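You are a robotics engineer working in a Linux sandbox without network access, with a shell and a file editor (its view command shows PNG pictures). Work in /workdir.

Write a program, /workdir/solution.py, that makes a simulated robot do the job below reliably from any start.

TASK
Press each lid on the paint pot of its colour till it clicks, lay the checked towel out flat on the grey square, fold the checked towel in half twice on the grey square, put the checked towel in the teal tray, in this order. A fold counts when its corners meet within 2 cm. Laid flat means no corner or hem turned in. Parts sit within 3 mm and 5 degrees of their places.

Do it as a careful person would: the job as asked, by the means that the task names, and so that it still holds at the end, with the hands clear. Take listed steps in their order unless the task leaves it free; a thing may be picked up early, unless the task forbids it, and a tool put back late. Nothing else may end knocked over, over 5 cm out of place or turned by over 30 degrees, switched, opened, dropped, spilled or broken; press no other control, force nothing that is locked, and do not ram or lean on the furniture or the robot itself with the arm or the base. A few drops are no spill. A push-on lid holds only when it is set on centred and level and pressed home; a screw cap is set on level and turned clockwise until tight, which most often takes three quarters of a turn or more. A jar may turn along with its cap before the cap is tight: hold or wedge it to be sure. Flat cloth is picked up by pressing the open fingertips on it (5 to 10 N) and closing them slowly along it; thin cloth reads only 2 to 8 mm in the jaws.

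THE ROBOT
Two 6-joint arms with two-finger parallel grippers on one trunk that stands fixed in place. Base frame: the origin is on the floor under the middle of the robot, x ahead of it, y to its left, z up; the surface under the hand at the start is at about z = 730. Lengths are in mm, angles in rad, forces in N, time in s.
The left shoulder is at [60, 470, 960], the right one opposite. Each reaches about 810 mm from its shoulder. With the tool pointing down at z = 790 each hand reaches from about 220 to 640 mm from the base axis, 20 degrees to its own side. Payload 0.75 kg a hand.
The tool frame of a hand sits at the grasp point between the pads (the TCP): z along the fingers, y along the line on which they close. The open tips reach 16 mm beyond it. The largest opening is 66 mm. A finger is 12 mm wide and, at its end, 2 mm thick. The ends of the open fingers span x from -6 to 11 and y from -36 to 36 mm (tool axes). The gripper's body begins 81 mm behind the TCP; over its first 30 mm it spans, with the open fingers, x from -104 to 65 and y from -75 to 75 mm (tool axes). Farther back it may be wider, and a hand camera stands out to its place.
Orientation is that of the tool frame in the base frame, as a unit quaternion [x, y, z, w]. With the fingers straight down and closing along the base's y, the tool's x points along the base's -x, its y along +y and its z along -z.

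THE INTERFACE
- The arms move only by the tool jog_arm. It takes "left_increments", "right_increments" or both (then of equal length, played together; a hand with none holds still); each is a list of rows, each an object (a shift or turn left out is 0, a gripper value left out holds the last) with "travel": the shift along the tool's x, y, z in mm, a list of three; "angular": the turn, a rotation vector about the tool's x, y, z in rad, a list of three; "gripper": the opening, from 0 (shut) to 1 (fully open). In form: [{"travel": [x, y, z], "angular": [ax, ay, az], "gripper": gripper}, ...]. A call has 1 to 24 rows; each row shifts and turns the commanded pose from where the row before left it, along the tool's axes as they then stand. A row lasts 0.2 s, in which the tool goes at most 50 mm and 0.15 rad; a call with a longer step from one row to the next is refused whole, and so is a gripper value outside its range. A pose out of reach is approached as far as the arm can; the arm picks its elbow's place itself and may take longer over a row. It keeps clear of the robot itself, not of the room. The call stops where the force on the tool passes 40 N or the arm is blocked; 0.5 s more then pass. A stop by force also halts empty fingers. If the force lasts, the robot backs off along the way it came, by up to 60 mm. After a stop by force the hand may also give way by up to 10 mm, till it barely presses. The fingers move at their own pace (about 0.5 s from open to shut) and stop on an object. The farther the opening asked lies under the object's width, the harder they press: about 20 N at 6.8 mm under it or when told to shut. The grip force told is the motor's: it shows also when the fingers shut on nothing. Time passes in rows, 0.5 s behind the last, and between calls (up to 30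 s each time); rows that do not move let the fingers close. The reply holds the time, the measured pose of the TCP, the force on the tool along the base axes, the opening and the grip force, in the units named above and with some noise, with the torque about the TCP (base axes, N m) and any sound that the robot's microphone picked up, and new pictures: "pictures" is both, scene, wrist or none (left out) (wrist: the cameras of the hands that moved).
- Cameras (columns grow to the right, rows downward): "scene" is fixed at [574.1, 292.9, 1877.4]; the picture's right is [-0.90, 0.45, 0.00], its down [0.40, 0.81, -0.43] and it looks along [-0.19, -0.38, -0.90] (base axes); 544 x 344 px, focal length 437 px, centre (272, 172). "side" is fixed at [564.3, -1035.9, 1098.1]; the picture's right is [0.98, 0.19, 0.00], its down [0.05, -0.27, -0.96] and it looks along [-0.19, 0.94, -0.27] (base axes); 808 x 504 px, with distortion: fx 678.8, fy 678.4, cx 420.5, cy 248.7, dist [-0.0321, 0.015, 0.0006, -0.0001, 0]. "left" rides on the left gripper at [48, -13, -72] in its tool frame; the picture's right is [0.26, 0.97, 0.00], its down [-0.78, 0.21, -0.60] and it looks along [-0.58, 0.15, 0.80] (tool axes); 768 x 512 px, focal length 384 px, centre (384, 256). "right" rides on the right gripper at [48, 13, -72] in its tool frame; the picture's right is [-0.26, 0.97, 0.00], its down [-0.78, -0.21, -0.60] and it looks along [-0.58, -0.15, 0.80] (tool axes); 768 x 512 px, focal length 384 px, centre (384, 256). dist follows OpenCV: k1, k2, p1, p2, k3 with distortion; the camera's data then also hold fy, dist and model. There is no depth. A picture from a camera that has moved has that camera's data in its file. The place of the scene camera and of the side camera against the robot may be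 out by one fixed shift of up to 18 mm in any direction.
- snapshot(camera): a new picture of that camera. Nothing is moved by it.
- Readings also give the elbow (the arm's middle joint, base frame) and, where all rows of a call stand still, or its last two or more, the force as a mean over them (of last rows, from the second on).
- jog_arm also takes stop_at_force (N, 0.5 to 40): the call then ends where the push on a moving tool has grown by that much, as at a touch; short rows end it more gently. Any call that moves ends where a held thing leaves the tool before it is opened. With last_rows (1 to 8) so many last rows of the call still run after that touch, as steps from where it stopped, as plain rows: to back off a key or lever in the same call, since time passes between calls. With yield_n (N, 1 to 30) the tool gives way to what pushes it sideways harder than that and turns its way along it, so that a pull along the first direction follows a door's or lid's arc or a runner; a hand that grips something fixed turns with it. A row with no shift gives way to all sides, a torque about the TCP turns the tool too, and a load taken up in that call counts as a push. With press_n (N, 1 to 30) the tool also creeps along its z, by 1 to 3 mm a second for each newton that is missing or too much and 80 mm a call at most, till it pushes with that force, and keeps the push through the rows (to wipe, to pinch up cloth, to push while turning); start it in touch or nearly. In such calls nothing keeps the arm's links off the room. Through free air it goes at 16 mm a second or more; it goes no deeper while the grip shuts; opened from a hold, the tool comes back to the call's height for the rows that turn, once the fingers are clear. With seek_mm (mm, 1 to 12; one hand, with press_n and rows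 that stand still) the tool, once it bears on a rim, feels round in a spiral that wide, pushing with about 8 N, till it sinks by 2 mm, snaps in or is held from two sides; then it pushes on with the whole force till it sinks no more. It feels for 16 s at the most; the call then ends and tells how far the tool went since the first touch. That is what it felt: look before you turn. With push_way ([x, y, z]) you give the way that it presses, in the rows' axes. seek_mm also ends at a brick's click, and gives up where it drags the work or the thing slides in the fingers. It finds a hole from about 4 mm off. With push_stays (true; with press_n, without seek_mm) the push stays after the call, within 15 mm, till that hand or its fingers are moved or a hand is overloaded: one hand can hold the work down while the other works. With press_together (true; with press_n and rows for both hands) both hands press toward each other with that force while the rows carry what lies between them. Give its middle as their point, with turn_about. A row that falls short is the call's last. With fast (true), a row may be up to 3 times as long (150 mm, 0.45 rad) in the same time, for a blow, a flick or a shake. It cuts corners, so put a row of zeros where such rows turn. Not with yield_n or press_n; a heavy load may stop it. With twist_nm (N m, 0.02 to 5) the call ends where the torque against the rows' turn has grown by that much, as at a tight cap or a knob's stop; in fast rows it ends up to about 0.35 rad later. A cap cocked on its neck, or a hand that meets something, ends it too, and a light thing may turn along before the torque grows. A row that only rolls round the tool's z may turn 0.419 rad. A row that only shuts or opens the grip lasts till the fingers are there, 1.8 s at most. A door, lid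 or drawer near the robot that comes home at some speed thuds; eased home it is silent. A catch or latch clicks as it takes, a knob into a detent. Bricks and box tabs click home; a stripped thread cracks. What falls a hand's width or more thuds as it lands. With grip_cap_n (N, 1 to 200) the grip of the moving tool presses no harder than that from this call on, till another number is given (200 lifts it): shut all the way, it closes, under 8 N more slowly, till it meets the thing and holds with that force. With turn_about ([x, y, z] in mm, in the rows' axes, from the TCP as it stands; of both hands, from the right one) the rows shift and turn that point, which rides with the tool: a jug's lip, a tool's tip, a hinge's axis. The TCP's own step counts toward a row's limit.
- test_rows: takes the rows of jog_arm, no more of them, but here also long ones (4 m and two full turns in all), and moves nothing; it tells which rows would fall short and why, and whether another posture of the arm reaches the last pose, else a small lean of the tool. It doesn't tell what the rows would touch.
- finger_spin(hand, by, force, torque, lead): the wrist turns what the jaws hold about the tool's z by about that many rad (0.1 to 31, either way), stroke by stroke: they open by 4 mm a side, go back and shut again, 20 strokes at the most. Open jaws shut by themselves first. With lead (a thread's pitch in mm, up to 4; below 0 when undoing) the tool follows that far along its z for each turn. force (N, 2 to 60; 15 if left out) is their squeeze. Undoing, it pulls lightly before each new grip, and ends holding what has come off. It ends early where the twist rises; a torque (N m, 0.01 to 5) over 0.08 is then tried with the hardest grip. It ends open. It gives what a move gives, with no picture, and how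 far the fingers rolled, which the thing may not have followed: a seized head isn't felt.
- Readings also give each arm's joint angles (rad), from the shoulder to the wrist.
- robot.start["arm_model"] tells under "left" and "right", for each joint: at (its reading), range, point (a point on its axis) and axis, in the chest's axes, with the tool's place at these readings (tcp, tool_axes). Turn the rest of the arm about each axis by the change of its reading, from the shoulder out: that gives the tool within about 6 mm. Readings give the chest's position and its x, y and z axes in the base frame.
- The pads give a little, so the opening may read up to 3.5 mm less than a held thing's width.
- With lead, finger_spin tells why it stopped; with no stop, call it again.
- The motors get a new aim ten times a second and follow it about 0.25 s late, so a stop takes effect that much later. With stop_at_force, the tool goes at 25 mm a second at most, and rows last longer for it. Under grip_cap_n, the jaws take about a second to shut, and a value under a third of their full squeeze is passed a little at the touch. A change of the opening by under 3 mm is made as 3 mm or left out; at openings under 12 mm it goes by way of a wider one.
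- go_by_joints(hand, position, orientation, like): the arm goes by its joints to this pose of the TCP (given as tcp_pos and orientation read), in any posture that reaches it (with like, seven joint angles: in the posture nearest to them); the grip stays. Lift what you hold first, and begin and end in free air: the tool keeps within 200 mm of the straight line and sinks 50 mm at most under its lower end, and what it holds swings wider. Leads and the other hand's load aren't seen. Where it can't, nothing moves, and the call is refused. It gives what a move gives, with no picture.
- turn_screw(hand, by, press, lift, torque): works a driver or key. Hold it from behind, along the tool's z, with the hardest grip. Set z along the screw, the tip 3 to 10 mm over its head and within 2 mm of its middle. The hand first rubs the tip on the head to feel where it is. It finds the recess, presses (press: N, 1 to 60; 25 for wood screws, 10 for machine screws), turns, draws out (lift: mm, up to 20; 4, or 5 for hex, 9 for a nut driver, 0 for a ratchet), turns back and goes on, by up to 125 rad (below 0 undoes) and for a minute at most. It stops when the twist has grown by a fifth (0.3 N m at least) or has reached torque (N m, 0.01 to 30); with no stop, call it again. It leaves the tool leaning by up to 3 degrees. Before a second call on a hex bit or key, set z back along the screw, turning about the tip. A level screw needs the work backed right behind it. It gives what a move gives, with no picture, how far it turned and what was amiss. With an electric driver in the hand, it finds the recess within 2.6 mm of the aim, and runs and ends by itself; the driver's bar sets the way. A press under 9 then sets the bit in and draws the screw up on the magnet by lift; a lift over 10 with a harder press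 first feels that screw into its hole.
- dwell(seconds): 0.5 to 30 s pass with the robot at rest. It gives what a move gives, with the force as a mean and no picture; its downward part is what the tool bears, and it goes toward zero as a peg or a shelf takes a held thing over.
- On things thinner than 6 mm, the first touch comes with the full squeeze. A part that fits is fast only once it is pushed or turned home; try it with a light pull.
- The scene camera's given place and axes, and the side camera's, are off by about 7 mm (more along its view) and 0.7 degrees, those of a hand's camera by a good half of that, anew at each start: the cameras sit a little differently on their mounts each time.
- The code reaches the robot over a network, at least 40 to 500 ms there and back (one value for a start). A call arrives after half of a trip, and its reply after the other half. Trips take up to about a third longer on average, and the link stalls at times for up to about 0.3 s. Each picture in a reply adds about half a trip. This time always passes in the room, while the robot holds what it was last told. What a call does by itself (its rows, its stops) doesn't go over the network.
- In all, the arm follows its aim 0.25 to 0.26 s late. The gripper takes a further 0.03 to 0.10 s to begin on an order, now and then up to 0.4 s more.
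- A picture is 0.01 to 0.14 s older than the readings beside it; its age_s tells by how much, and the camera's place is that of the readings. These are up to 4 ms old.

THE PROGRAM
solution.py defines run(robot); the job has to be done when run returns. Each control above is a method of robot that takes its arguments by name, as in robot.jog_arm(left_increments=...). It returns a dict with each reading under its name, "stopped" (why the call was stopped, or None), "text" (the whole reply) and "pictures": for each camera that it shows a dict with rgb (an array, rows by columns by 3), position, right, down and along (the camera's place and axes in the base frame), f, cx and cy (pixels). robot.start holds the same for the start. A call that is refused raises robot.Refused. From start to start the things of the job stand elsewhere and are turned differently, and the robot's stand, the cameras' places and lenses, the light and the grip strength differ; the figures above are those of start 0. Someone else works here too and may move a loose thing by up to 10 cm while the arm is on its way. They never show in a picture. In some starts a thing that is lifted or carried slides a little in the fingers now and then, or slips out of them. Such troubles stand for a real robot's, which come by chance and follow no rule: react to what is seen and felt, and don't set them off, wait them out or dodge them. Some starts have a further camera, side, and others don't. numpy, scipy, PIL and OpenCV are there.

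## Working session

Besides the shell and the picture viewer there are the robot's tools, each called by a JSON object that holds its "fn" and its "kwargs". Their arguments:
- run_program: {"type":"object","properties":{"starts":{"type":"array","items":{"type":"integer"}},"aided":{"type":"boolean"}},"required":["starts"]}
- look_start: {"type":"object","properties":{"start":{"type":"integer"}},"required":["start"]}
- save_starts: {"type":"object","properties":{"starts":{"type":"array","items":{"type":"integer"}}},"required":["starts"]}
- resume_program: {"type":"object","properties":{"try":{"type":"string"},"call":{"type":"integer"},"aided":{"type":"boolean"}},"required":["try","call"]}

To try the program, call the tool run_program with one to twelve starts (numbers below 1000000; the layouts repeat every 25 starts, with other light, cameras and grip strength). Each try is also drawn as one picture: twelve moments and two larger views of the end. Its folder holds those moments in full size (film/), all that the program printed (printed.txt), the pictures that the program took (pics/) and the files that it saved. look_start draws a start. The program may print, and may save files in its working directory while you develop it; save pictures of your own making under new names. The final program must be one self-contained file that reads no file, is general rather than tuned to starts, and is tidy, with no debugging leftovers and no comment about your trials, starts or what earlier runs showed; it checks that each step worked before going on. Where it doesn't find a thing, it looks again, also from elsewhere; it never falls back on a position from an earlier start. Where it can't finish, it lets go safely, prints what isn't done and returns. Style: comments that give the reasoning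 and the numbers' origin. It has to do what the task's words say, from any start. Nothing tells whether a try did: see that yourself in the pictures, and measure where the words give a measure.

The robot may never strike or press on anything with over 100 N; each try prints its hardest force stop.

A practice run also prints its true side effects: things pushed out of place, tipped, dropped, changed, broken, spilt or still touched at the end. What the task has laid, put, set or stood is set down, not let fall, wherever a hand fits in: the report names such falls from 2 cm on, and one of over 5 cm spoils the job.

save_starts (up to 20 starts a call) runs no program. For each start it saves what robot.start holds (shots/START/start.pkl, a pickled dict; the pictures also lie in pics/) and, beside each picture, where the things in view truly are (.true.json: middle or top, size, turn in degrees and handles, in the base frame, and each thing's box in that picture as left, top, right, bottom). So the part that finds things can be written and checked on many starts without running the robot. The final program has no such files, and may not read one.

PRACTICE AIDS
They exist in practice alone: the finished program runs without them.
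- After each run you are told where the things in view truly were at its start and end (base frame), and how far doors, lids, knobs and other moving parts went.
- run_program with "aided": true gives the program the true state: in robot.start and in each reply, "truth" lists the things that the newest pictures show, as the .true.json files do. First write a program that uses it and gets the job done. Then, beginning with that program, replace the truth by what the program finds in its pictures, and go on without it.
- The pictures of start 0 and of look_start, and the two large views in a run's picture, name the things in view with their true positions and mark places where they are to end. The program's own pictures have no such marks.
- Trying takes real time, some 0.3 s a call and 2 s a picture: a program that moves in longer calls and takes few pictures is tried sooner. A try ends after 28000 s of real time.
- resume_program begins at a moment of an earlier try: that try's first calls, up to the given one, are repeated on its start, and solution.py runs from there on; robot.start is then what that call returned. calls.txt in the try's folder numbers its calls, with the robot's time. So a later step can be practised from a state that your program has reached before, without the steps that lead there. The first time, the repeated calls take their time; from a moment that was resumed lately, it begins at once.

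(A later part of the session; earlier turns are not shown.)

```bash
cd /workdir; cat src/h_job.py src/i_main.py dev/devlog.py dev/both.py
```

```text
# ---------------------------------------------------------------- spreading, folding and putting away

ROUNDS = 30
RUN = 285.0  # how far the hands must go to lay the towel's width without slack
LANE = 95.0  # x, from the square's corner, of the line that the towel is drawn out along
# Where a hand looks for the towel: x and y from the square's corner, and yaw; the right hand looks right of y = -100.
SEARCHES = [(90, -60, -60), (150, 250, 0), (250, -200, 0), (100, -380, 0), (330, 350, 0)]
# The towel's outline after no, one and two folds, and in the tray: its sides, by how much these may be
# shorter and longer, and how far it may stray from its corners and from straight sides. A neat towel
# measures within 7 mm on all of these; a corner or hem that is turned in or sticks out makes 15 or more.
Shape = namedtuple("Shape", "size shorter longer dent wave")
FLAT, HALF = Shape(TOWEL, 13, 10, 13, 10), Shape(TOWEL / (2, 1), 12, 10, 14, 10)
NEARLY_FLAT = Shape(TOWEL, 50, 14, 18, 20)
QUARTER, STORED = Shape(TOWEL / 2, 9, 13, 16, 12), Shape(TOWEL / 2, 16, 18, 20, 16)


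class Towel(Hands):
    """The towel's part of the job.

    Cloth is always laid by letting it hang and then dragging it while the hands sink. As its lowest
    edge touches down they sink by only 2 in 5, since a steeper descent tucks that edge under.
    """

    def __init__(self, rig):
        super().__init__(rig)
        self.moved = False  # off the lids
        self.last_grip, self.laid_near, self.lays, self.drags = None, None, 0, 0  # of the spreading so far
        self.steps_done = 0  # of laying flat, folding, folding again and putting away

    def run(self):
        """Look, and do the step that the towel's shape calls for; after one that went wrong, spread it afresh."""
        self.find_tray()
        outline, tried = self.find(), 0
        for _ in range(ROUNDS):
            where = 150, 230
            if tried == 3 and self.has_shape(outline, STORED) and self.tray.outside(outline.edge).max() < 0:
                self.steps_done = 4
                return
            if tried >= 2 and self.lies_as(outline, QUARTER):
                self.steps_done = tried = 3
                self.put_away(outline)
                where = self.tray.middle - self.rig.corner
            elif tried >= 1 and self.lies_as(outline, HALF):
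                self.steps_done = tried = 2
                self.fold_across(outline)
                where = 130, 130
            elif self.lies_as(outline, FLAT):
                self.steps_done = tried = 1
                self.laid_near, self.lays, self.drags = None, 0, 0
                self.fold_lengthwise(outline)
            else:
                self.steps_done = tried = 0
                self.spread(outline)
            self.let_go()
            truth_towel(self.rig, 'step%d' % tried)
            outline = self.find(where)
        raise Unfinished("the towel does not come out neatly")

    def find(self, where=None):
        """The towel's whole outline with the hands clear of it, looking first where it is expected."""
        for x, y, yaw in ([] if where is None else [(*where, 0)]) + SEARCHES:
            stored = self.tray.outside(self.spot(x, y)) < -50
            arm, other = (self.right, self.left) if y < -100 or stored else (self.left, self.right)
            self.park(other)
            outline = self.outline(arm, self.spot(x, y), yaw)
            if outline.found:
                return outline
        raise Unfinished("the towel is not to be seen")

    def find_tray(self):
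        self.park(self.right)
        if self.rig.scene_corner is not None:
            self.tray = find_tray(self.rig.overview(), self.rig.corner) or self.tray
        for x, y in ((330, -170), (250, -50), (330, -300)):
            if self.tray is None:
                self.tray = find_tray(self.view_of(self.right, self.spot(x, y), 450, 0), self.rig.corner)
        if self.tray is None:
            raise Unfinished("the tray is not to be seen")
        say('TRAY', self.tray[0] - self.rig.corner, bearing(self.tray[1]))

    def has_shape(self, outline, shape):
        corners, dent, wave = outline.quadrangle()
        off = np.linalg.norm(np.roll(corners, -1, 0) - corners, axis=1) - np.tile(sorted(shape.size)[::-1], 2)
        place = outline.edge - self.rig.corner
        square = outline.squareness(unit(corners[1] - corners[0]))
        if abs(off).max() < 60: say('SHAPE', shape.size, 'off', off, 'dent %.1f wave %.1f area %.2f sq %.2f' % (dent, wave, outline.area / shape.size.prod(), square), place.min(0), place.max(0))
        return -shape.shorter < off.min() and off.max() < shape.longer and dent < shape.dent and wave < shape.wave

    def lies_as(self, outline, shape):
        """Whether the towel has this shape and lies on the square."""
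        place = outline.edge - self.rig.corner
        return self.has_shape(outline, shape) and place.min() > -2 and np.all(place < SQUARE + 2)

    def margin(self):
        """y for the towel's right hem: on the square, and clear of the tray, which may jut onto it."""
        return next((y for y in range(22, 150, 4)
                     if self.tray.outside(self.rig.corner + np.linspace((0, y), (320, y), 30)).min() > 15), 150)

    @staticmethod
    def reaches(arm, point):
        return arm.distance(point) < REACH + 12

    def bring_near(self, outline, point):
        """Drag the towel by the least that brings point within the right hand's reach, but not onto the tray or off the counter."""
        shifts = np.mgrid[-120:41:5, -180:1:5].reshape(2, -1).T
        edges = outline.edge[::10] + shifts[:, None]
        faults = (3 * (self.right.distance(point + shifts) - REACH + 10), 10 - self.tray.outside(edges).min(1),
                  self.rig.corner[0] - 30 - edges[..., 0].min(1))
        self.drag(outline, shifts[(np.linalg.norm(shifts, axis=1) + 3 * np.maximum(faults, 0).sum(0)).argmin()].astype(float))

    def lay_away(self, most):
        """For a lay away from the robot: the x at which the right hand begins and ends, and its y, of at most most."""
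        start = max(200 - self.rig.corner[0], -35)  # the cloth must hang clear of the bench
        places = np.mgrid[100:start + RUN + 11:5, -60:most + 1:5].reshape(2, -1).T
        spots = self.rig.corner + places
        # The hand leans there, so that the roots of its fingers have to clear the tray's rim too.
        good = (self.right.distance(spots) < REACH) & (self.tray.outside(spots) > 42) & (self.tray.outside(spots - (20, 30)) > 35)
        return start, *places[(places[:, 0] - abs(places[:, 1] - 55) / 4 + 999 * good).argmax()]

    # ---- spreading

    def take_to_square(self):
        """Take the towel off a lid, if that has not been done yet; tells whether it was taken now."""
        if self.moved:
            return False
        self.find_tray()
        for _ in range(4):
            self.moved = self.moved or self.draw_out(self.find())
            self.let_go()
        self.park(self.left)
        return True

    def spread(self, outline):
        """One move towards a flat towel: smooth it if it is nearly so, lay it by a long hem if one shows, else bare its corners."""
        if self.has_shape(outline, NEARLY_FLAT) and self.drags < 2 + 2 * self.has_shape(outline, FLAT):
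            self.drags += 1
            low = outline.edge.min(0) - self.rig.corner
            say('DRAG', low)
            self.drag(outline, vec(60 if low[0] < 35 and not self.has_shape(outline, FLAT) else 18, self.margin() + 3) - low)
            return
        # The hem that was held last may be caught in a fold, and a fold along the stripes looks like a hem.
        hems = [(score + 0.2 * min(map(outline.cornerness, ends)), ends) for score, *ends in outline.hems()
                if score > 0.4 and abs(unit(ends[0].point - ends[1].point)[1]) > 0.3
                and self.is_near(*ends) != self.laid_near and outline.area > (0.62 if self.lays else 0.44) * TOWEL.prod()]
        say('HEMS', round(outline.area / TOWEL.prod(), 2), [round(float(h[0]), 2) for h in outline.hems()], [round(float(h[0]), 2) for h in hems])
        if hems and self.lays < 6:
            ends = max(hems, key=lambda hem: hem[0])[1]
            right, left = sorted(ends, key=lambda tip: tip.point[1])
            if self.reaches(self.right, right.grip):
                self.last_grip, self.drags, self.lays = None, 0, self.lays + 1
                self.lay_by_hem(right, left, self.is_near(*ends))
            else:
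                say('NEAR')
                self.lays += 0.5 * bool(self.lays)
                self.bring_near(outline, right.grip)
            return
        sure = self.last_grip is not None or max(map(outline.cornerness, outline.tips()), default=0) > 0.6
        self.drags, self.lays, self.laid_near = 0, 0, None
        drawn = self.draw_out(outline)
        truth_towel(self.rig, 'drawn')
        if drawn and sure and self.show_ears():
            self.last_grip = None

    @staticmethod
    def is_near(first, second):
        """Whether a hem is on the robot's side of the cloth."""
        return first.point[1] > second.point[1]

    def draw_out(self, outline):
        """The left hand hangs the towel from a tip and lays it along the lane; it then still holds that tip.

        The corner that is farthest from the grip hangs lowest, and so trails and comes to lie free.
        """
        def merit(tip):
            far = 0.0 if last_grip is None else norm(tip.point - last_grip) / 400
            return (outline.cornerness(tip) + far - self.left.lean_for(at(tip.point, TABLE)) / 60
                    - (self.tray.outside(tip.point) < 30))

        last_grip, self.last_grip = self.last_grip, None
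        tips = sorted(outline.tips(), key=merit)
        near = [tip for tip in tips if self.reaches(self.left, tip.grip)]
        if not near:
            self.park(self.left)
            tips = [tip for tip in tips if self.reaches(self.right, tip.grip)]
            if tips and self.take(self.right, tips[-1]) and self.lift(150):
                self.carry({self.right: -90}, [(LANE, -100, 250), (*self.in_reach(LANE, 100, (0, -1)), 30)])
            return False
        self.park(self.right)
        if not (self.take(self.left, near[-1]) and self.lift(160)):
            return False
        first = -150 - self.rig.corner[1]  # as far to the right as the arm reaches up there
        last = min(505, self.in_reach(LANE, 300, (0, -1))[1] + 335)
        way = {self.left: -90}
        # Hung from a corner the towel is up to 430 long, from elsewhere down to 300.
        if (self.carry(way, [(LANE, first + 100, 455), (LANE, first, 435)], step=35)
                and self.carry(way, [(LANE, first + 400, 285), (LANE, last - 15, 110), (LANE, last, 25)])):
            self.last_grip = self.left.tip[:2]
        return self.last_grip is not None

    def show_ears(self):
        """The right hand takes the trailing corner too, and the towel is laid folded along the line between the two.

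        If that is a diagonal, the other two corners then stick out towards the robot.
        """
        held = self.left.tip[:2]
        outline = self.outline(self.right, self.spot(LANE, held[1] - self.rig.corner[1] - 370), 70, 380, 1)
        tips = [tip for tip in outline.tips() if self.reaches(self.right, tip.grip) and norm(tip.point - held) > 250]
        if not tips or not self.take(self.right, max(tips, key=lambda tip: norm(tip.point - held) + 50 * outline.cornerness(tip))):
            return False
        ways, (start, end, y) = {self.right: 90, self.left: -90}, self.lay_away(45)
        if not self.carry(ways, [(LANE, y + 30, 265)], self.gap() - 15):
            return False
        gap = self.stretch() - 10
        # The two flaps hang up to 230 low.
        if self.carry(ways, [(start, y, 245), (start + 100, y, 180), (end, y, 9)], gap, 20):
            self.smooth_down({self.left: vec(0, 15), self.right: vec(0, -15)})
        return True

    def lay_by_hem(self, right, left, near):
        """Hang the towel from both ends of a long hem and lay it out, with the same face up as the hem has now.

        The pleats run along the hem; slanting ones would leave ridges across the towel. Beyond them a strip
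        hangs down, which the drag would tuck under: so the hands stay above it, and come down backwards.
        """
        way, ways = bearing(left.point - right.point), {self.right: 90, self.left: -90}
        self.park(self.right)
        if not (self.take(self.left, left, way + 180) and self.take(self.right, right, way)):
            return
        self.laid_near = near
        if near:
            end, outward = max(30, 278 - self.rig.corner[0]), -1
            start, y = self.in_reach(end + RUN, self.margin() + 40, (0, -1), HIGH_REACH)
        else:
            start, end, y = self.lay_away(130)
            end, outward = end - 10, 1
        if not (self.lift(120) and self.carry(ways, [(140, y + 15, 300)], min(self.gap() - 10, 290))):
            return
        gap = self.stretch()
        truth_towel(self.rig, 'hem')
        say('LAY', near, start, end, y)
        # The other hem hangs 220 low under the hands, and a little lower between them.
        if (self.carry(ways, [(start, y, 245), (start + 75 * outward, y, 205), (end, y, 34)], gap, 20)
                and self.carry(ways, [(end - 16 * outward, y, 7)], gap, 10)):
            truth_towel(self.rig, 'laid')
            self.smooth_down({self.left: vec(JAWS / 2 * outward, 4), self.right: vec(JAWS / 2 * outward, -4)})

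    # ---- folding

    @staticmethod
    def ends(outline):
        """The right and the left short side of the towel's outline, each as its near and its far corner."""
        corners = outline.quadrangle()[0]
        sides = sorted((corners[[1, 2]], corners[[3, 0]]), key=lambda side: side[:, 1].sum())
        return [side[side[:, 0].argsort()] for side in sides]

    def pinch_along(self, arm, point, way):
        """Raise a pleat at point, along way as nearly as the arm's reach allows."""
        axes = self.rig.best_axes(arm, at(point, TABLE), [(abs(lean) + 2 * abs(twist), tool(way + twist, lean))
                                                          for lean in range(-48, 49, 3) for twist in range(-24, 25, 8)])
        return any(self.pinch(arm, point, axes, way, opening) for opening in (JAWS, 58, 64))

    def fold_lengthwise(self, outline):
        """Lift the towel by its long middle line, so that both halves hang alike, and lay it down doubled."""
        right, left = (side.mean(0) for side in self.ends(outline))
        if not self.reaches(self.right, right + 35 * unit(left - right)):
            self.bring_near(outline, right + 35 * unit(left - right))
            right, left = (side.mean(0) for side in self.ends(self.find((130, 210))))
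        way, ways = unit(left - right), {self.right: 90, self.left: -90}
        self.park(self.right)
        if not (self.pinch_along(self.left, left - 35 * way, bearing(-way))
                and self.pinch_along(self.right, right + 35 * way, bearing(way)) and self.lift(140)):
            return
        y, gap = self.margin() + 35, self.gap()
        start = self.in_reach(310, y, (-1, 0), HIGH_REACH)[0]
        end = max(55, 268 - self.rig.corner[0])  # any nearer, and the hands would meet the robot's bench
        # Less the pleat in the jaws, each half hangs 115 low.
        if self.carry(ways, [(start, y, 132), (start + 0.52 * (end - start), y, 80), (end, y, 9)], gap, 15):
            self.rig.grip(self.twist, 14)  # the pleat would stay standing: push it over
            self.rig.move({arm: (arm.tip + (-22, 0, 2), arm.pose()[1]) for arm in self.twist}, step=12)
            self.withdraw()

    def fold_across(self, outline):
        """Take the left end of the doubled towel over to its right end; held off its middle, it would roll up."""
        right, left = (side.mean(0) for side in self.ends(outline))
        way = unit(right - left)
        self.park(self.right)
        if not self.pinch_edge(self.left, left - (5, 0), way, 44, 5):  # the soft arm creeps outward as it presses
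            return
        start = self.left.tip[:2] - self.rig.corner
        end = start + (norm(right - left) - 2 * 46) * way  # as far inside the one end as the pinch was inside the other
        arc = [(*(start + share * (end - start)), height) for share, height in ((0.15, 80), (0.5, 140), (0.8, 90), (1, 22))]
        if self.carry({self.left: bearing(way)}, arc, step=18):
            self.let_go(30)
            truth_towel(self.rig, 'hooked')
            self.unhook(self.left, self.rig.corner + end - 32 * way, way, OPEN)

    # ---- putting away

    def slide(self, middle, point):
        """Slide the folded towel until the right hand reaches point; gives the shift. Pressed layers slide as one."""
        way, place = vec(-0.3, -0.95), point - self.rig.corner
        shift = self.in_reach(*place, way, 622) - place
        if norm(shift) == 0:
            return shift
        self.touch(self.left, middle, self.rig.level(self.left, at(middle + shift, TABLE), -45)[1], OPEN, 6, 4)
        start = self.left.tip
        self.rig.press(self.left, self.stroke(self.left, shift + 8 * way, [None] * int(2 + norm(shift) / 10)) + [{}], 6)
        shift = (self.left.tip - start)[:2]
        self.withdraw(self.left)
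        return shift

    def put_away(self, outline):
        """Draw the folded towel into the tray by the corner where its own four meet, so that these cannot part."""
        right, left = self.ends(outline)
        way = unit(left.mean(0) - right.mean(0))
        edge = right[1] + 28 * unit(right[0] - right[1])
        edge = edge + self.slide(np.mean([right, left], (0, 1)), edge + 48 * way)
        self.park(self.left)
        self.find_tray()
        if not any(self.pinch_edge(self.right, edge, way, depth, 7) for depth in (48, 54)):
            return
        truth_towel(self.rig, 'pinched3')
        middle, along = self.tray.middle - self.rig.corner, self.tray.way
        # In the end the pinch lies 40 mm beyond the towel's middle and 50 to its right; the towel trails
        # aslant behind it. At 130 mm up, the side that droops from the pinch clears the rim.
        start, end = self.right.tip[:2] - self.rig.corner, middle - 40 * across(along) - 48 * along
        back = 0.5 * across(along) + 0.87 * along
        if (self.carry({self.right: bearing(way)}, [(*start, 60), (*(0.85 * start + 0.15 * end), 125)], step=18)
                and self.carry({self.right: bearing(along)},
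                               [(*(end + 150 * back), 130), (*(end + 50 * back), 70), (*end, 22)], step=15)):
            self.let_go(44)
            truth_towel(self.rig, 'released')
            self.unhook(self.right, self.rig.corner + end + 12 * along, -along, 56, TRAY_FLOOR)


# ---------------------------------------------------------------- the job

TOWEL_STEPS = ["lay the towel flat", "fold it in half", "fold it again", "put it in the tray"]


def run(robot):
    rig = Rig(robot)
    towel, lids = Towel(rig), None
    try:
        calibrate(rig)
        save_state(rig)
        lids = Lids(rig, towel)
        lids.run()
        say('LIDS DONE')
        towel.run()
        print("Done: the lids are on, and the towel lies folded in the tray.")
    except (Unfinished, robot.Refused) as reason:
        say('UNFINISHED', reason)
        steps = ["press on the %s lid" % colour for colour in PAINTS if lids is None or colour not in lids.closed]
        print("Stopped, since %s. Not done: %s." % (reason, "; ".join(steps + TOWEL_STEPS[towel.steps_done:])))
    if lids is not None:
        towel.let_go()
        lids.let_go()
        for arm in (rig.left, rig.right):
            towel.park(arm)
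import pickle, time, sys
np.set_printoptions(precision=1,suppress=True,linewidth=220)
_f=open('log.txt','w'); LOG=[]; _N=[0]; _T=[time.time()]
def say(*a): print(*a,file=_f,flush=True)
def trace(rig,rows,reply,options):
    _N[0]+=1; fr=sys._getframe(2); names=[]
    while fr and len(names)<3:
        if fr.f_code.co_name not in('jog','move','<module>'): names.append(fr.f_code.co_name)
        if fr.f_code.co_name=='run': break
        fr=fr.f_back
    for arm in rows:
        tip,R=arm.pose()
        say('#%d'%_N[0],'/'.join(names[::-1]),arm.name[0],'t=%.0f/%.0f'%(reply['time_s'],time.time()-_T[0]),tip,'roll %.1f lean %.0f'%(np.degrees(np.arcsin(R[2,1])),np.degrees(np.arccos(min(1,-R[2,2])))),'F',arm.force.round().astype(int),'w',arm.width,arm.squeeze,('STOP '+reply['stopped'].split(':',1)[-1][:44] if reply['stopped'] else ''),*[l[:170] for l in reply['text'].split('\n') if ('sound' in l or 'short' in l or 'click' in l or 'heard' in l)])
    if reply.get('truth'): rig.truth={t['name']:t for t in reply['truth']} if not hasattr(rig,'truth') else {**rig.truth,**{t['name']:t for t in reply['truth']}}
_view=Arm.view; _V=[0]
def view(self,picture,other):
    v=_view(self,picture,other); _V[0]+=1
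    with open('v%03d_%s.pkl'%(_N[0],self.name),'wb') as f:
        pickle.dump(dict(jpg=None,position=v.position,axes=v.axes,tip=v.tip,hand_axes=v.hand_axes,width=self.width,reading=v.reading,read_position=picture['position'],free=np.packbits(v.free),corner=_RIG[0].corner,truth=getattr(_RIG[0],'truth',None),png=cv2.imencode('.png',v.rgb[...,::-1])[1]),f)
    return v
Arm.view=view
_RIG=[None]; _init=Rig.__init__; _ov=Rig.overview
def init(self,robot):
    _init(self,robot); _RIG[0]=self
    if robot.start.get('truth'): self.truth={t['name']:t for t in robot.start['truth']}
Rig.__init__=init
def truth_towel(rig,note=''):
    if not hasattr(rig,'truth'): return
    r=rig.robot.snapshot(camera='scene'); _N[0]+=1
    rig.truth={**getattr(rig,'truth',{}),**{t['name']:t for t in r['truth']}}; t=rig.truth['checked towel']
    C=np.array(t['own_corners'])+at(rig.corner+SQUARE/2-rig.truth['grey square']['top'][:2],0); say('#%d'%_N[0],'TOWEL',note,(C-at(rig.corner,730)).astype(int).tolist(),t['lies_open'],t['top_z'],'edges',np.linalg.norm(C-np.roll(C,-1,0),axis=1))
    if note[:4]=='step' and note!='step0': say('PAIRS',note,[int(norm(C[a]-C[b])) for a,b in((0,1),(3,2),(0,3),(1,2),(0,2),(1,3))])
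    return C
def save_state(rig):
    say('STATE',_N[0],repr(dict(corner=rig.corner.round(2).tolist(),scene=rig.scene_corner.tolist(),left=rig.left.error.round(5).tolist(),right=rig.right.error.round(5).tolist())))
def load_state(rig,s):
    rig.corner=np.array(s['corner']);rig.scene_corner=np.array(s.get('scene',s['corner']));rig.left.error=np.array(s['left']);rig.right.error=np.array(s['right'])
def show_outline(o,views,crop=True,name=''):
    img=np.zeros(o.mask.shape+(3,),np.float32); best=np.zeros(o.mask.shape)
    for v in views:
        seen=v.sample(v.free,o.cells)>0.99; q=seen/np.linalg.norm(o.cells-v.position,axis=2)
        m=q>best; img[m]=v.sample(v.rgb,o.cells)[m]; best=np.maximum(best,q)
    img=cv2.resize(img[...,::-1].astype(np.uint8),None,fx=2,fy=2)
    px=lambda p:tuple(((np.asarray(p)[:2]-o.low)/CELL*2+0.5)[::-1].astype(int).tolist())
    for p in o.edge[::3]: cv2.circle(img,px(p),0,(0,255,0),-1)
    for t in o.tips(): cv2.line(img,px(t.point),px(t.point+30*t.inward),(255,0,0),2); cv2.putText(img,'%d'%(100*o.cornerness(t)),px(t.point-18*t.inward),0,0.6,(0,0,255),2)
    for sc,a,b in o.hems():
        if sc>0.25: cv2.line(img,px(a.point),px(b.point),(0,200,255),1); cv2.putText(img,'%d'%(100*sc),px((a.point+b.point)/2+20*across(unit(b.point-a.point))),0,0.7,(200,0,0),2)
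    if crop and o.found:
        a=px(o.points.min(0)-30);b=px(o.points.max(0)+30); img=img[max(0,a[1]):b[1],max(0,a[0]):b[0]]
    img=img.copy(); cv2.putText(img,name,(3,18),0,0.7,(0,255,255),2)
    return img
def debug(o,views):
    cv2.imwrite('o%03d.png'%_N[0],show_outline(o,views))
    say('OUTLINE',_N[0],int(o.area),[((t[0]-_RIG[0].corner).astype(int).tolist(),int(100*o.cornerness(t))) for t in o.tips()])
_lr=Lids.run
def lr(self):
    try: _lr(self)
    except Unfinished as e: say('LIDS FAILED',e); print('LIDS FAILED',e)
Lids.run=lr
```

```bash
cd /workdir; cat src/f_clothsee.py src/f_tray.py
```

```text
# ---------------------------------------------------------------- seeing the towel

TOWEL = vec(275.0, 395.0)
CLOTH_Z = TABLE + 2  # the top of one layer
CELL = 1.5  # of the towel's map


def stripes_in(rgb, white):
    """The towel's red checks: more red than green, but as much blue as green, unlike wood or paint."""
    red, green, blue = np.moveaxis(np.log((rgb + 2) / white), -1, 0)
    return (red - green > 0.1) & (abs(green - blue) < 0.3 * (red - green) + 0.06) & (red > -1.5)


def disc(radius):
    size = 2 * int(round(radius / CELL)) + 1
    return cv2.getStructuringElement(cv2.MORPH_ELLIPSE, (size, size))


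def morph(mask, operation, radius):
    return cv2.morphologyEx(mask.astype(np.uint8), operation, disc(radius)) > 0


class Tip(namedtuple("Tip", "point inward angle")):
    """A convex corner of the outline."""

    @property
    def grip(self):
        return self.point + DEPTHS[0] * self.inward


class Outline:
    """The towel's outline on the counter: what is cloth in all the views that show it."""

    def __init__(self, views, corner, tray):
        self.low, high = corner + (-70, -470), corner + SQUARE + (15, 15)
        self.cells = View.cells(self.low, high, CELL, CLOTH_Z)
        place = self.cells[..., :2] - corner
        self.dark = np.all((place > 5) & (place < SQUARE - 5), 2) | (tray.outside(self.cells) < -10)  # the ground
        self.seen, self.stripes, bare = (np.zeros(self.dark.shape, bool) for _ in range(3))
        self.views = views
        for view in views:
            view.classes = view.classes or self.classify(view)
            cloth, stripes, seen = view.classes
            self.seen |= seen
            self.stripes |= stripes
            bare |= seen & ~cloth
        labels, count = ndimage.label(morph(self.seen & ~bare, cv2.MORPH_OPEN, 3))
        red = np.bincount(labels[self.stripes], minlength=count + 2)[1:]
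        self.found = red.max() * CELL ** 2 > 300
        self.mask = ndimage.binary_fill_holes(labels == 1 + red.argmax()) & self.found
        self.area = self.mask.sum() * CELL ** 2
        self.points = self.cells[self.mask][:, :2]
        self.edge = self.trace_edge() if self.found else np.zeros((0, 2))

    def classify(self, view):
        """Which cells a view shows as cloth, as stripe, and at all.

        The towel's white is warmer than the square's grey by 0.2 in log(red / blue), in shadow too,
        and than the tray by more. From the white counter it hardly differs: there the stripes must tell.
        """
        rgb = view.sample(cv2.GaussianBlur(view.rgb.astype(np.float32), (0, 0), 0.7), self.cells) + 2
        rays = self.cells - view.position
        seen = (view.sample(view.free, self.cells) > 0.99) & (-rays[..., 2] > 0.5 * np.linalg.norm(rays, axis=2))
        stripes = morph(stripes_in(rgb, view.white) & seen, cv2.MORPH_OPEN, 1.5)
        checks = morph(stripes, cv2.MORPH_CLOSE, 24)
        between = checks & ~morph(stripes, cv2.MORPH_DILATE, 3) & seen
        if between.sum() < 30:
            return stripes, stripes, seen
        warmth, level = np.log(rgb[..., 0] / rgb[..., 2]), rgb[..., 0]
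        warm = (warmth > np.median(warmth[between]) - 0.1) & (level > 0.3 * np.median(level[between]))
        near = morph(checks, cv2.MORPH_DILATE, 45)
        return np.where(self.dark, warm & near, morph(checks, cv2.MORPH_DILATE, 5)) & seen, stripes, seen

    def trace_edge(self):
        """The outline as points 1 mm apart, anticlockwise."""
        contours, _ = cv2.findContours(self.mask.astype(np.uint8), cv2.RETR_EXTERNAL, cv2.CHAIN_APPROX_NONE)
        edge = self.low + CELL * max(contours, key=len)[:, 0, ::-1]
        edge = ndimage.gaussian_filter1d(edge, 1.5, axis=0, mode="wrap")
        length = np.r_[0, np.cumsum(np.linalg.norm(np.diff(edge, axis=0), axis=1))]
        edge = np.column_stack([np.interp(np.arange(0, length[-1]), length, edge[:, k]) for k in (0, 1)])
        return edge if cv2.contourArea(edge.astype(np.float32), True) > 0 else edge[::-1]

    def value(self, image, points):
        index = np.round((np.asarray(points)[..., :2] - self.low) / CELL).astype(int)
        index = np.clip(index, 0, np.array(image.shape) - 1)
        return image[index[..., 0], index[..., 1]]

    def beyond(self, ignore):
        """A point just past the longest stretch where the towel runs out of the views, or None.

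        Stretches near the points to ignore are left out.
        """
        unseen = morph(~self.seen, cv2.MORPH_OPEN, 3)
        border = self.mask & morph(unseen, cv2.MORPH_DILATE, 7)
        for point in ignore:
            border &= np.linalg.norm(self.cells[..., :2] - point[:2], axis=2) > 150
        labels, count = ndimage.label(border)
        if not count:
            return None
        longest = labels == 1 + np.bincount(labels.ravel())[1:].argmax()
        return self.cells[morph(longest, cv2.MORPH_DILATE, 90) & unseen][:, :2].mean(0)

    def tips(self, span=35):
        """The outline's convex corners, where they are in full view."""
        if len(self.edge) < 4 * span:
            return []
        back, ahead = (np.roll(self.edge, k, 0) - self.edge for k in (span, -span))
        first = np.degrees(np.arctan2(ahead[:, 1], ahead[:, 0]))
        angle = (np.degrees(np.arctan2(back[:, 1], back[:, 0])) - first) % 360
        sharpest = (angle == ndimage.minimum_filter1d(angle, span, mode="wrap")) & (angle < 140)
        clear = morph(self.seen, cv2.MORPH_ERODE, 6)
        return [Tip(self.edge[k], heading(first[k] + angle[k] / 2), angle[k])
                for k in np.flatnonzero(sharpest) if self.value(clear, self.edge[k])]

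    @cached_property
    def weave(self):
        """For each cell the stripes' direction, taken four times so that warp and weft agree, as a complex number."""
        total = np.zeros(self.mask.shape, complex)
        for view in self.views:
            rgb = view.sample(view.rgb, self.cells) + 2
            redness = np.log(rgb[..., 0] / rgb[..., 1])
            slope = sum(k * ndimage.gaussian_filter(redness, 1.3, order=order) for k, order in ((1, (1, 0)), (1j, (0, 1))))
            total += slope ** 4 / (abs(slope) ** 2 + 1e-9) * morph(self.mask & view.classes[2], cv2.MORPH_ERODE, 4)
        total = ndimage.gaussian_filter(total, 9 / CELL)
        return total / (abs(total) + 1e-9) * self.mask

    def aligned(self, start, way, lengths, offsets):
        """How well the stripes run along way in a band to its left: 1 if they do, 0 if 22 degrees off or bare."""
        band = start + lengths[:, None, None] * way + offsets[:, None] * across(way)
        return np.clip((self.value(self.weave, band) * complex(*way) ** -4).real, 0, 1).mean(1)

    def squareness(self, way):
        """The share of the towel whose stripes run along and across way, to within 15 degrees."""
        return np.mean((self.weave[self.mask] * complex(*way) ** -4).real > 0.5)

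    def cornerness(self, tip):
        """From 0 to 1: a true corner is square and has the stripes along both its sides; that of a fold seldom has."""
        sides = [self.aligned(tip.point, heading(bearing(tip.inward) + side * 45), np.arange(15, 70, 5.0),
                              -side * vec(10, 20)).mean() for side in (-1, 1)]
        return np.mean(sides) * np.exp(-((tip.angle - 95) / 35) ** 2)

    def notch(self, tip, side):
        """The first hollow corner of the outline on one side of a tip, or None."""
        first = np.linalg.norm(self.edge - tip.point, axis=1).argmin()
        path = self.edge[(first + side * np.arange(220)) % len(self.edge)]
        steps = path[15:] - path[:-15]
        angles = np.degrees(np.arctan2(steps[:, 1], steps[:, 0]))
        bend = -side * wrap(angles[15:] - angles[:-15])
        return path[15 + bend.argmax()] if bend.max() > 45 else None

    def hems(self):
        """Pairs of tips that a long hem may join with nothing lying across it, as (score, first, second).

        The cloth lies to the left of the way from the first to the second. A hem is either part of the outline
        all along, or it runs from an ear to a notch and on over another flap: the ear's stripes then go on too.
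        """
        found = []
        for first, second in permutations(self.tips(), 2):
            length, way = norm(second.point - first.point), unit(second.point - first.point)
            angles = wrap(bearing(first.inward) - bearing(way)), wrap(bearing(-way) - bearing(second.inward))
            if not (290 < length < TOWEL[1] + 25 and all(-35 < angle < 85 for angle in angles)):
                continue
            lengths = np.linspace(30, length - 30, 30)
            bare = ~self.value(self.mask, first.point + np.outer(lengths, way) - 22 * across(way))
            score = self.aligned(first.point, way, lengths, vec(15, 25, 35, 45)).mean() * bare.mean() ** 2
            for ear, other, side in ((first, second, 1), (second, first, -1)):
                notch = self.notch(ear, side)
                if notch is not None and unit(notch - ear.point) @ (side * way) > 0.9:
                    inside = np.outer(np.arange(25, 60, 5.0), across(way))
                    own = self.value(self.weave, (ear.point + notch) / 2 + inside).mean()
                    beyond = self.value(self.weave, notch + 35 * side * way + inside).mean()
                    along = np.clip(0.7 + (own * complex(*way) ** -4).real, 0, 1)
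                    score = max(score, (0.7 + 0.2 * self.cornerness(ear)) * along * (own * beyond.conjugate()).real)
            found.append((score, first, second))
        return found

    def quadrangle(self):
        """Four lines fitted to the outline: their corners, and how far the outline strays from corners and lines.

        The corners run anticlockwise and begin with a long side.
        """
        corners = cv2.boxPoints(cv2.minAreaRect(self.edge.astype(np.float32))).astype(float)
        if cv2.contourArea(corners.astype(np.float32), True) < 0:
            corners = corners[::-1]
        if norm(corners[1] - corners[0]) < norm(corners[2] - corners[1]):
            corners = np.roll(corners, 1, 0)
        sides = np.roll(corners, -1, 0) - corners
        nearest = np.argmin([(self.edge - c) @ across(unit(side)) for c, side in zip(corners, sides)], 0)
        normals, offsets, wave = [], [], 0.0
        for k, (corner, side) in enumerate(zip(corners, sides)):
            share = (self.edge - corner) @ side / (side @ side)
            points = self.edge[(nearest == k) & (abs(share - 0.5) < 0.5 - 25 / norm(side))]
            if len(points) < 10:
                return corners, np.inf, np.inf
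            line = cv2.fitLine(points.astype(np.float32), cv2.DIST_L1, 0, 0.01, 0.01).ravel()
            normals.append(across(line[:2]))
            offsets.append(normals[-1] @ line[2:])
            wave = max(wave, abs(points @ normals[-1] - offsets[-1]).max())
        corners = np.array([np.linalg.lstsq([normals[k - 1], normals[k]], [offsets[k - 1], offsets[k]])[0] for k in range(4)])
        return corners, max(np.linalg.norm(self.edge - corner, axis=1).min() for corner in corners), wave
# ---------------------------------------------------------------- seeing the tray

TRAY, TRAY_RIM, TRAY_FLOOR = vec(215.0, 280.0), 25.0, 4.0  # its size, and heights over the counter


class Tray(namedtuple("Tray", "middle way")):
    """The tray's middle, and the direction of its length towards the left."""

    def outside(self, points):
        """How far points lie outside the rim; negative inside it."""
        return np.max(abs((points[..., :2] - self.middle) @ np.array([across(self.way), self.way]).T) - TRAY / 2, -1)


def find_tray(view, corner):
    """The tray, or None; corner is the square's as this view has it.

    The rim's rectangle is placed to take in most teal and least else, so part of the tray may be hidden.
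    """
    cell, low = 3.0, corner + (-60, -560)
    rgb, seen = view.from_above(low, corner + (SILL - 20, SQUARE[1]), cell, TABLE + TRAY_RIM - 5)  # the sill hides more
    hue, chroma = hue_chroma(rgb, view.white)
    teal = (abs(wrap(hue - 190)) < 16) & (chroma > 0.3 * (rgb / view.white).max(2)) & seen
    votes = (teal - 0.5 * (seen & ~teal)).astype(np.float32)
    offsets = cell * (np.indices((121, 121)).transpose(1, 2, 0) - 60)
    best = 0.25 * TRAY.prod() / cell ** 2, None
    for angle in range(0, 180, 2):
        way = heading(angle)
        inside = (abs(offsets @ way) < TRAY[1] / 2) & (abs(offsets @ across(way)) < TRAY[0] / 2)
        score = cv2.filter2D(votes, -1, inside.astype(np.float32), borderType=cv2.BORDER_CONSTANT)
        if score.max() > best[0]:
            best = score.max(), Tray(low + cell * vec(*np.unravel_index(score.argmax(), score.shape)), way)
    return best[1]
```

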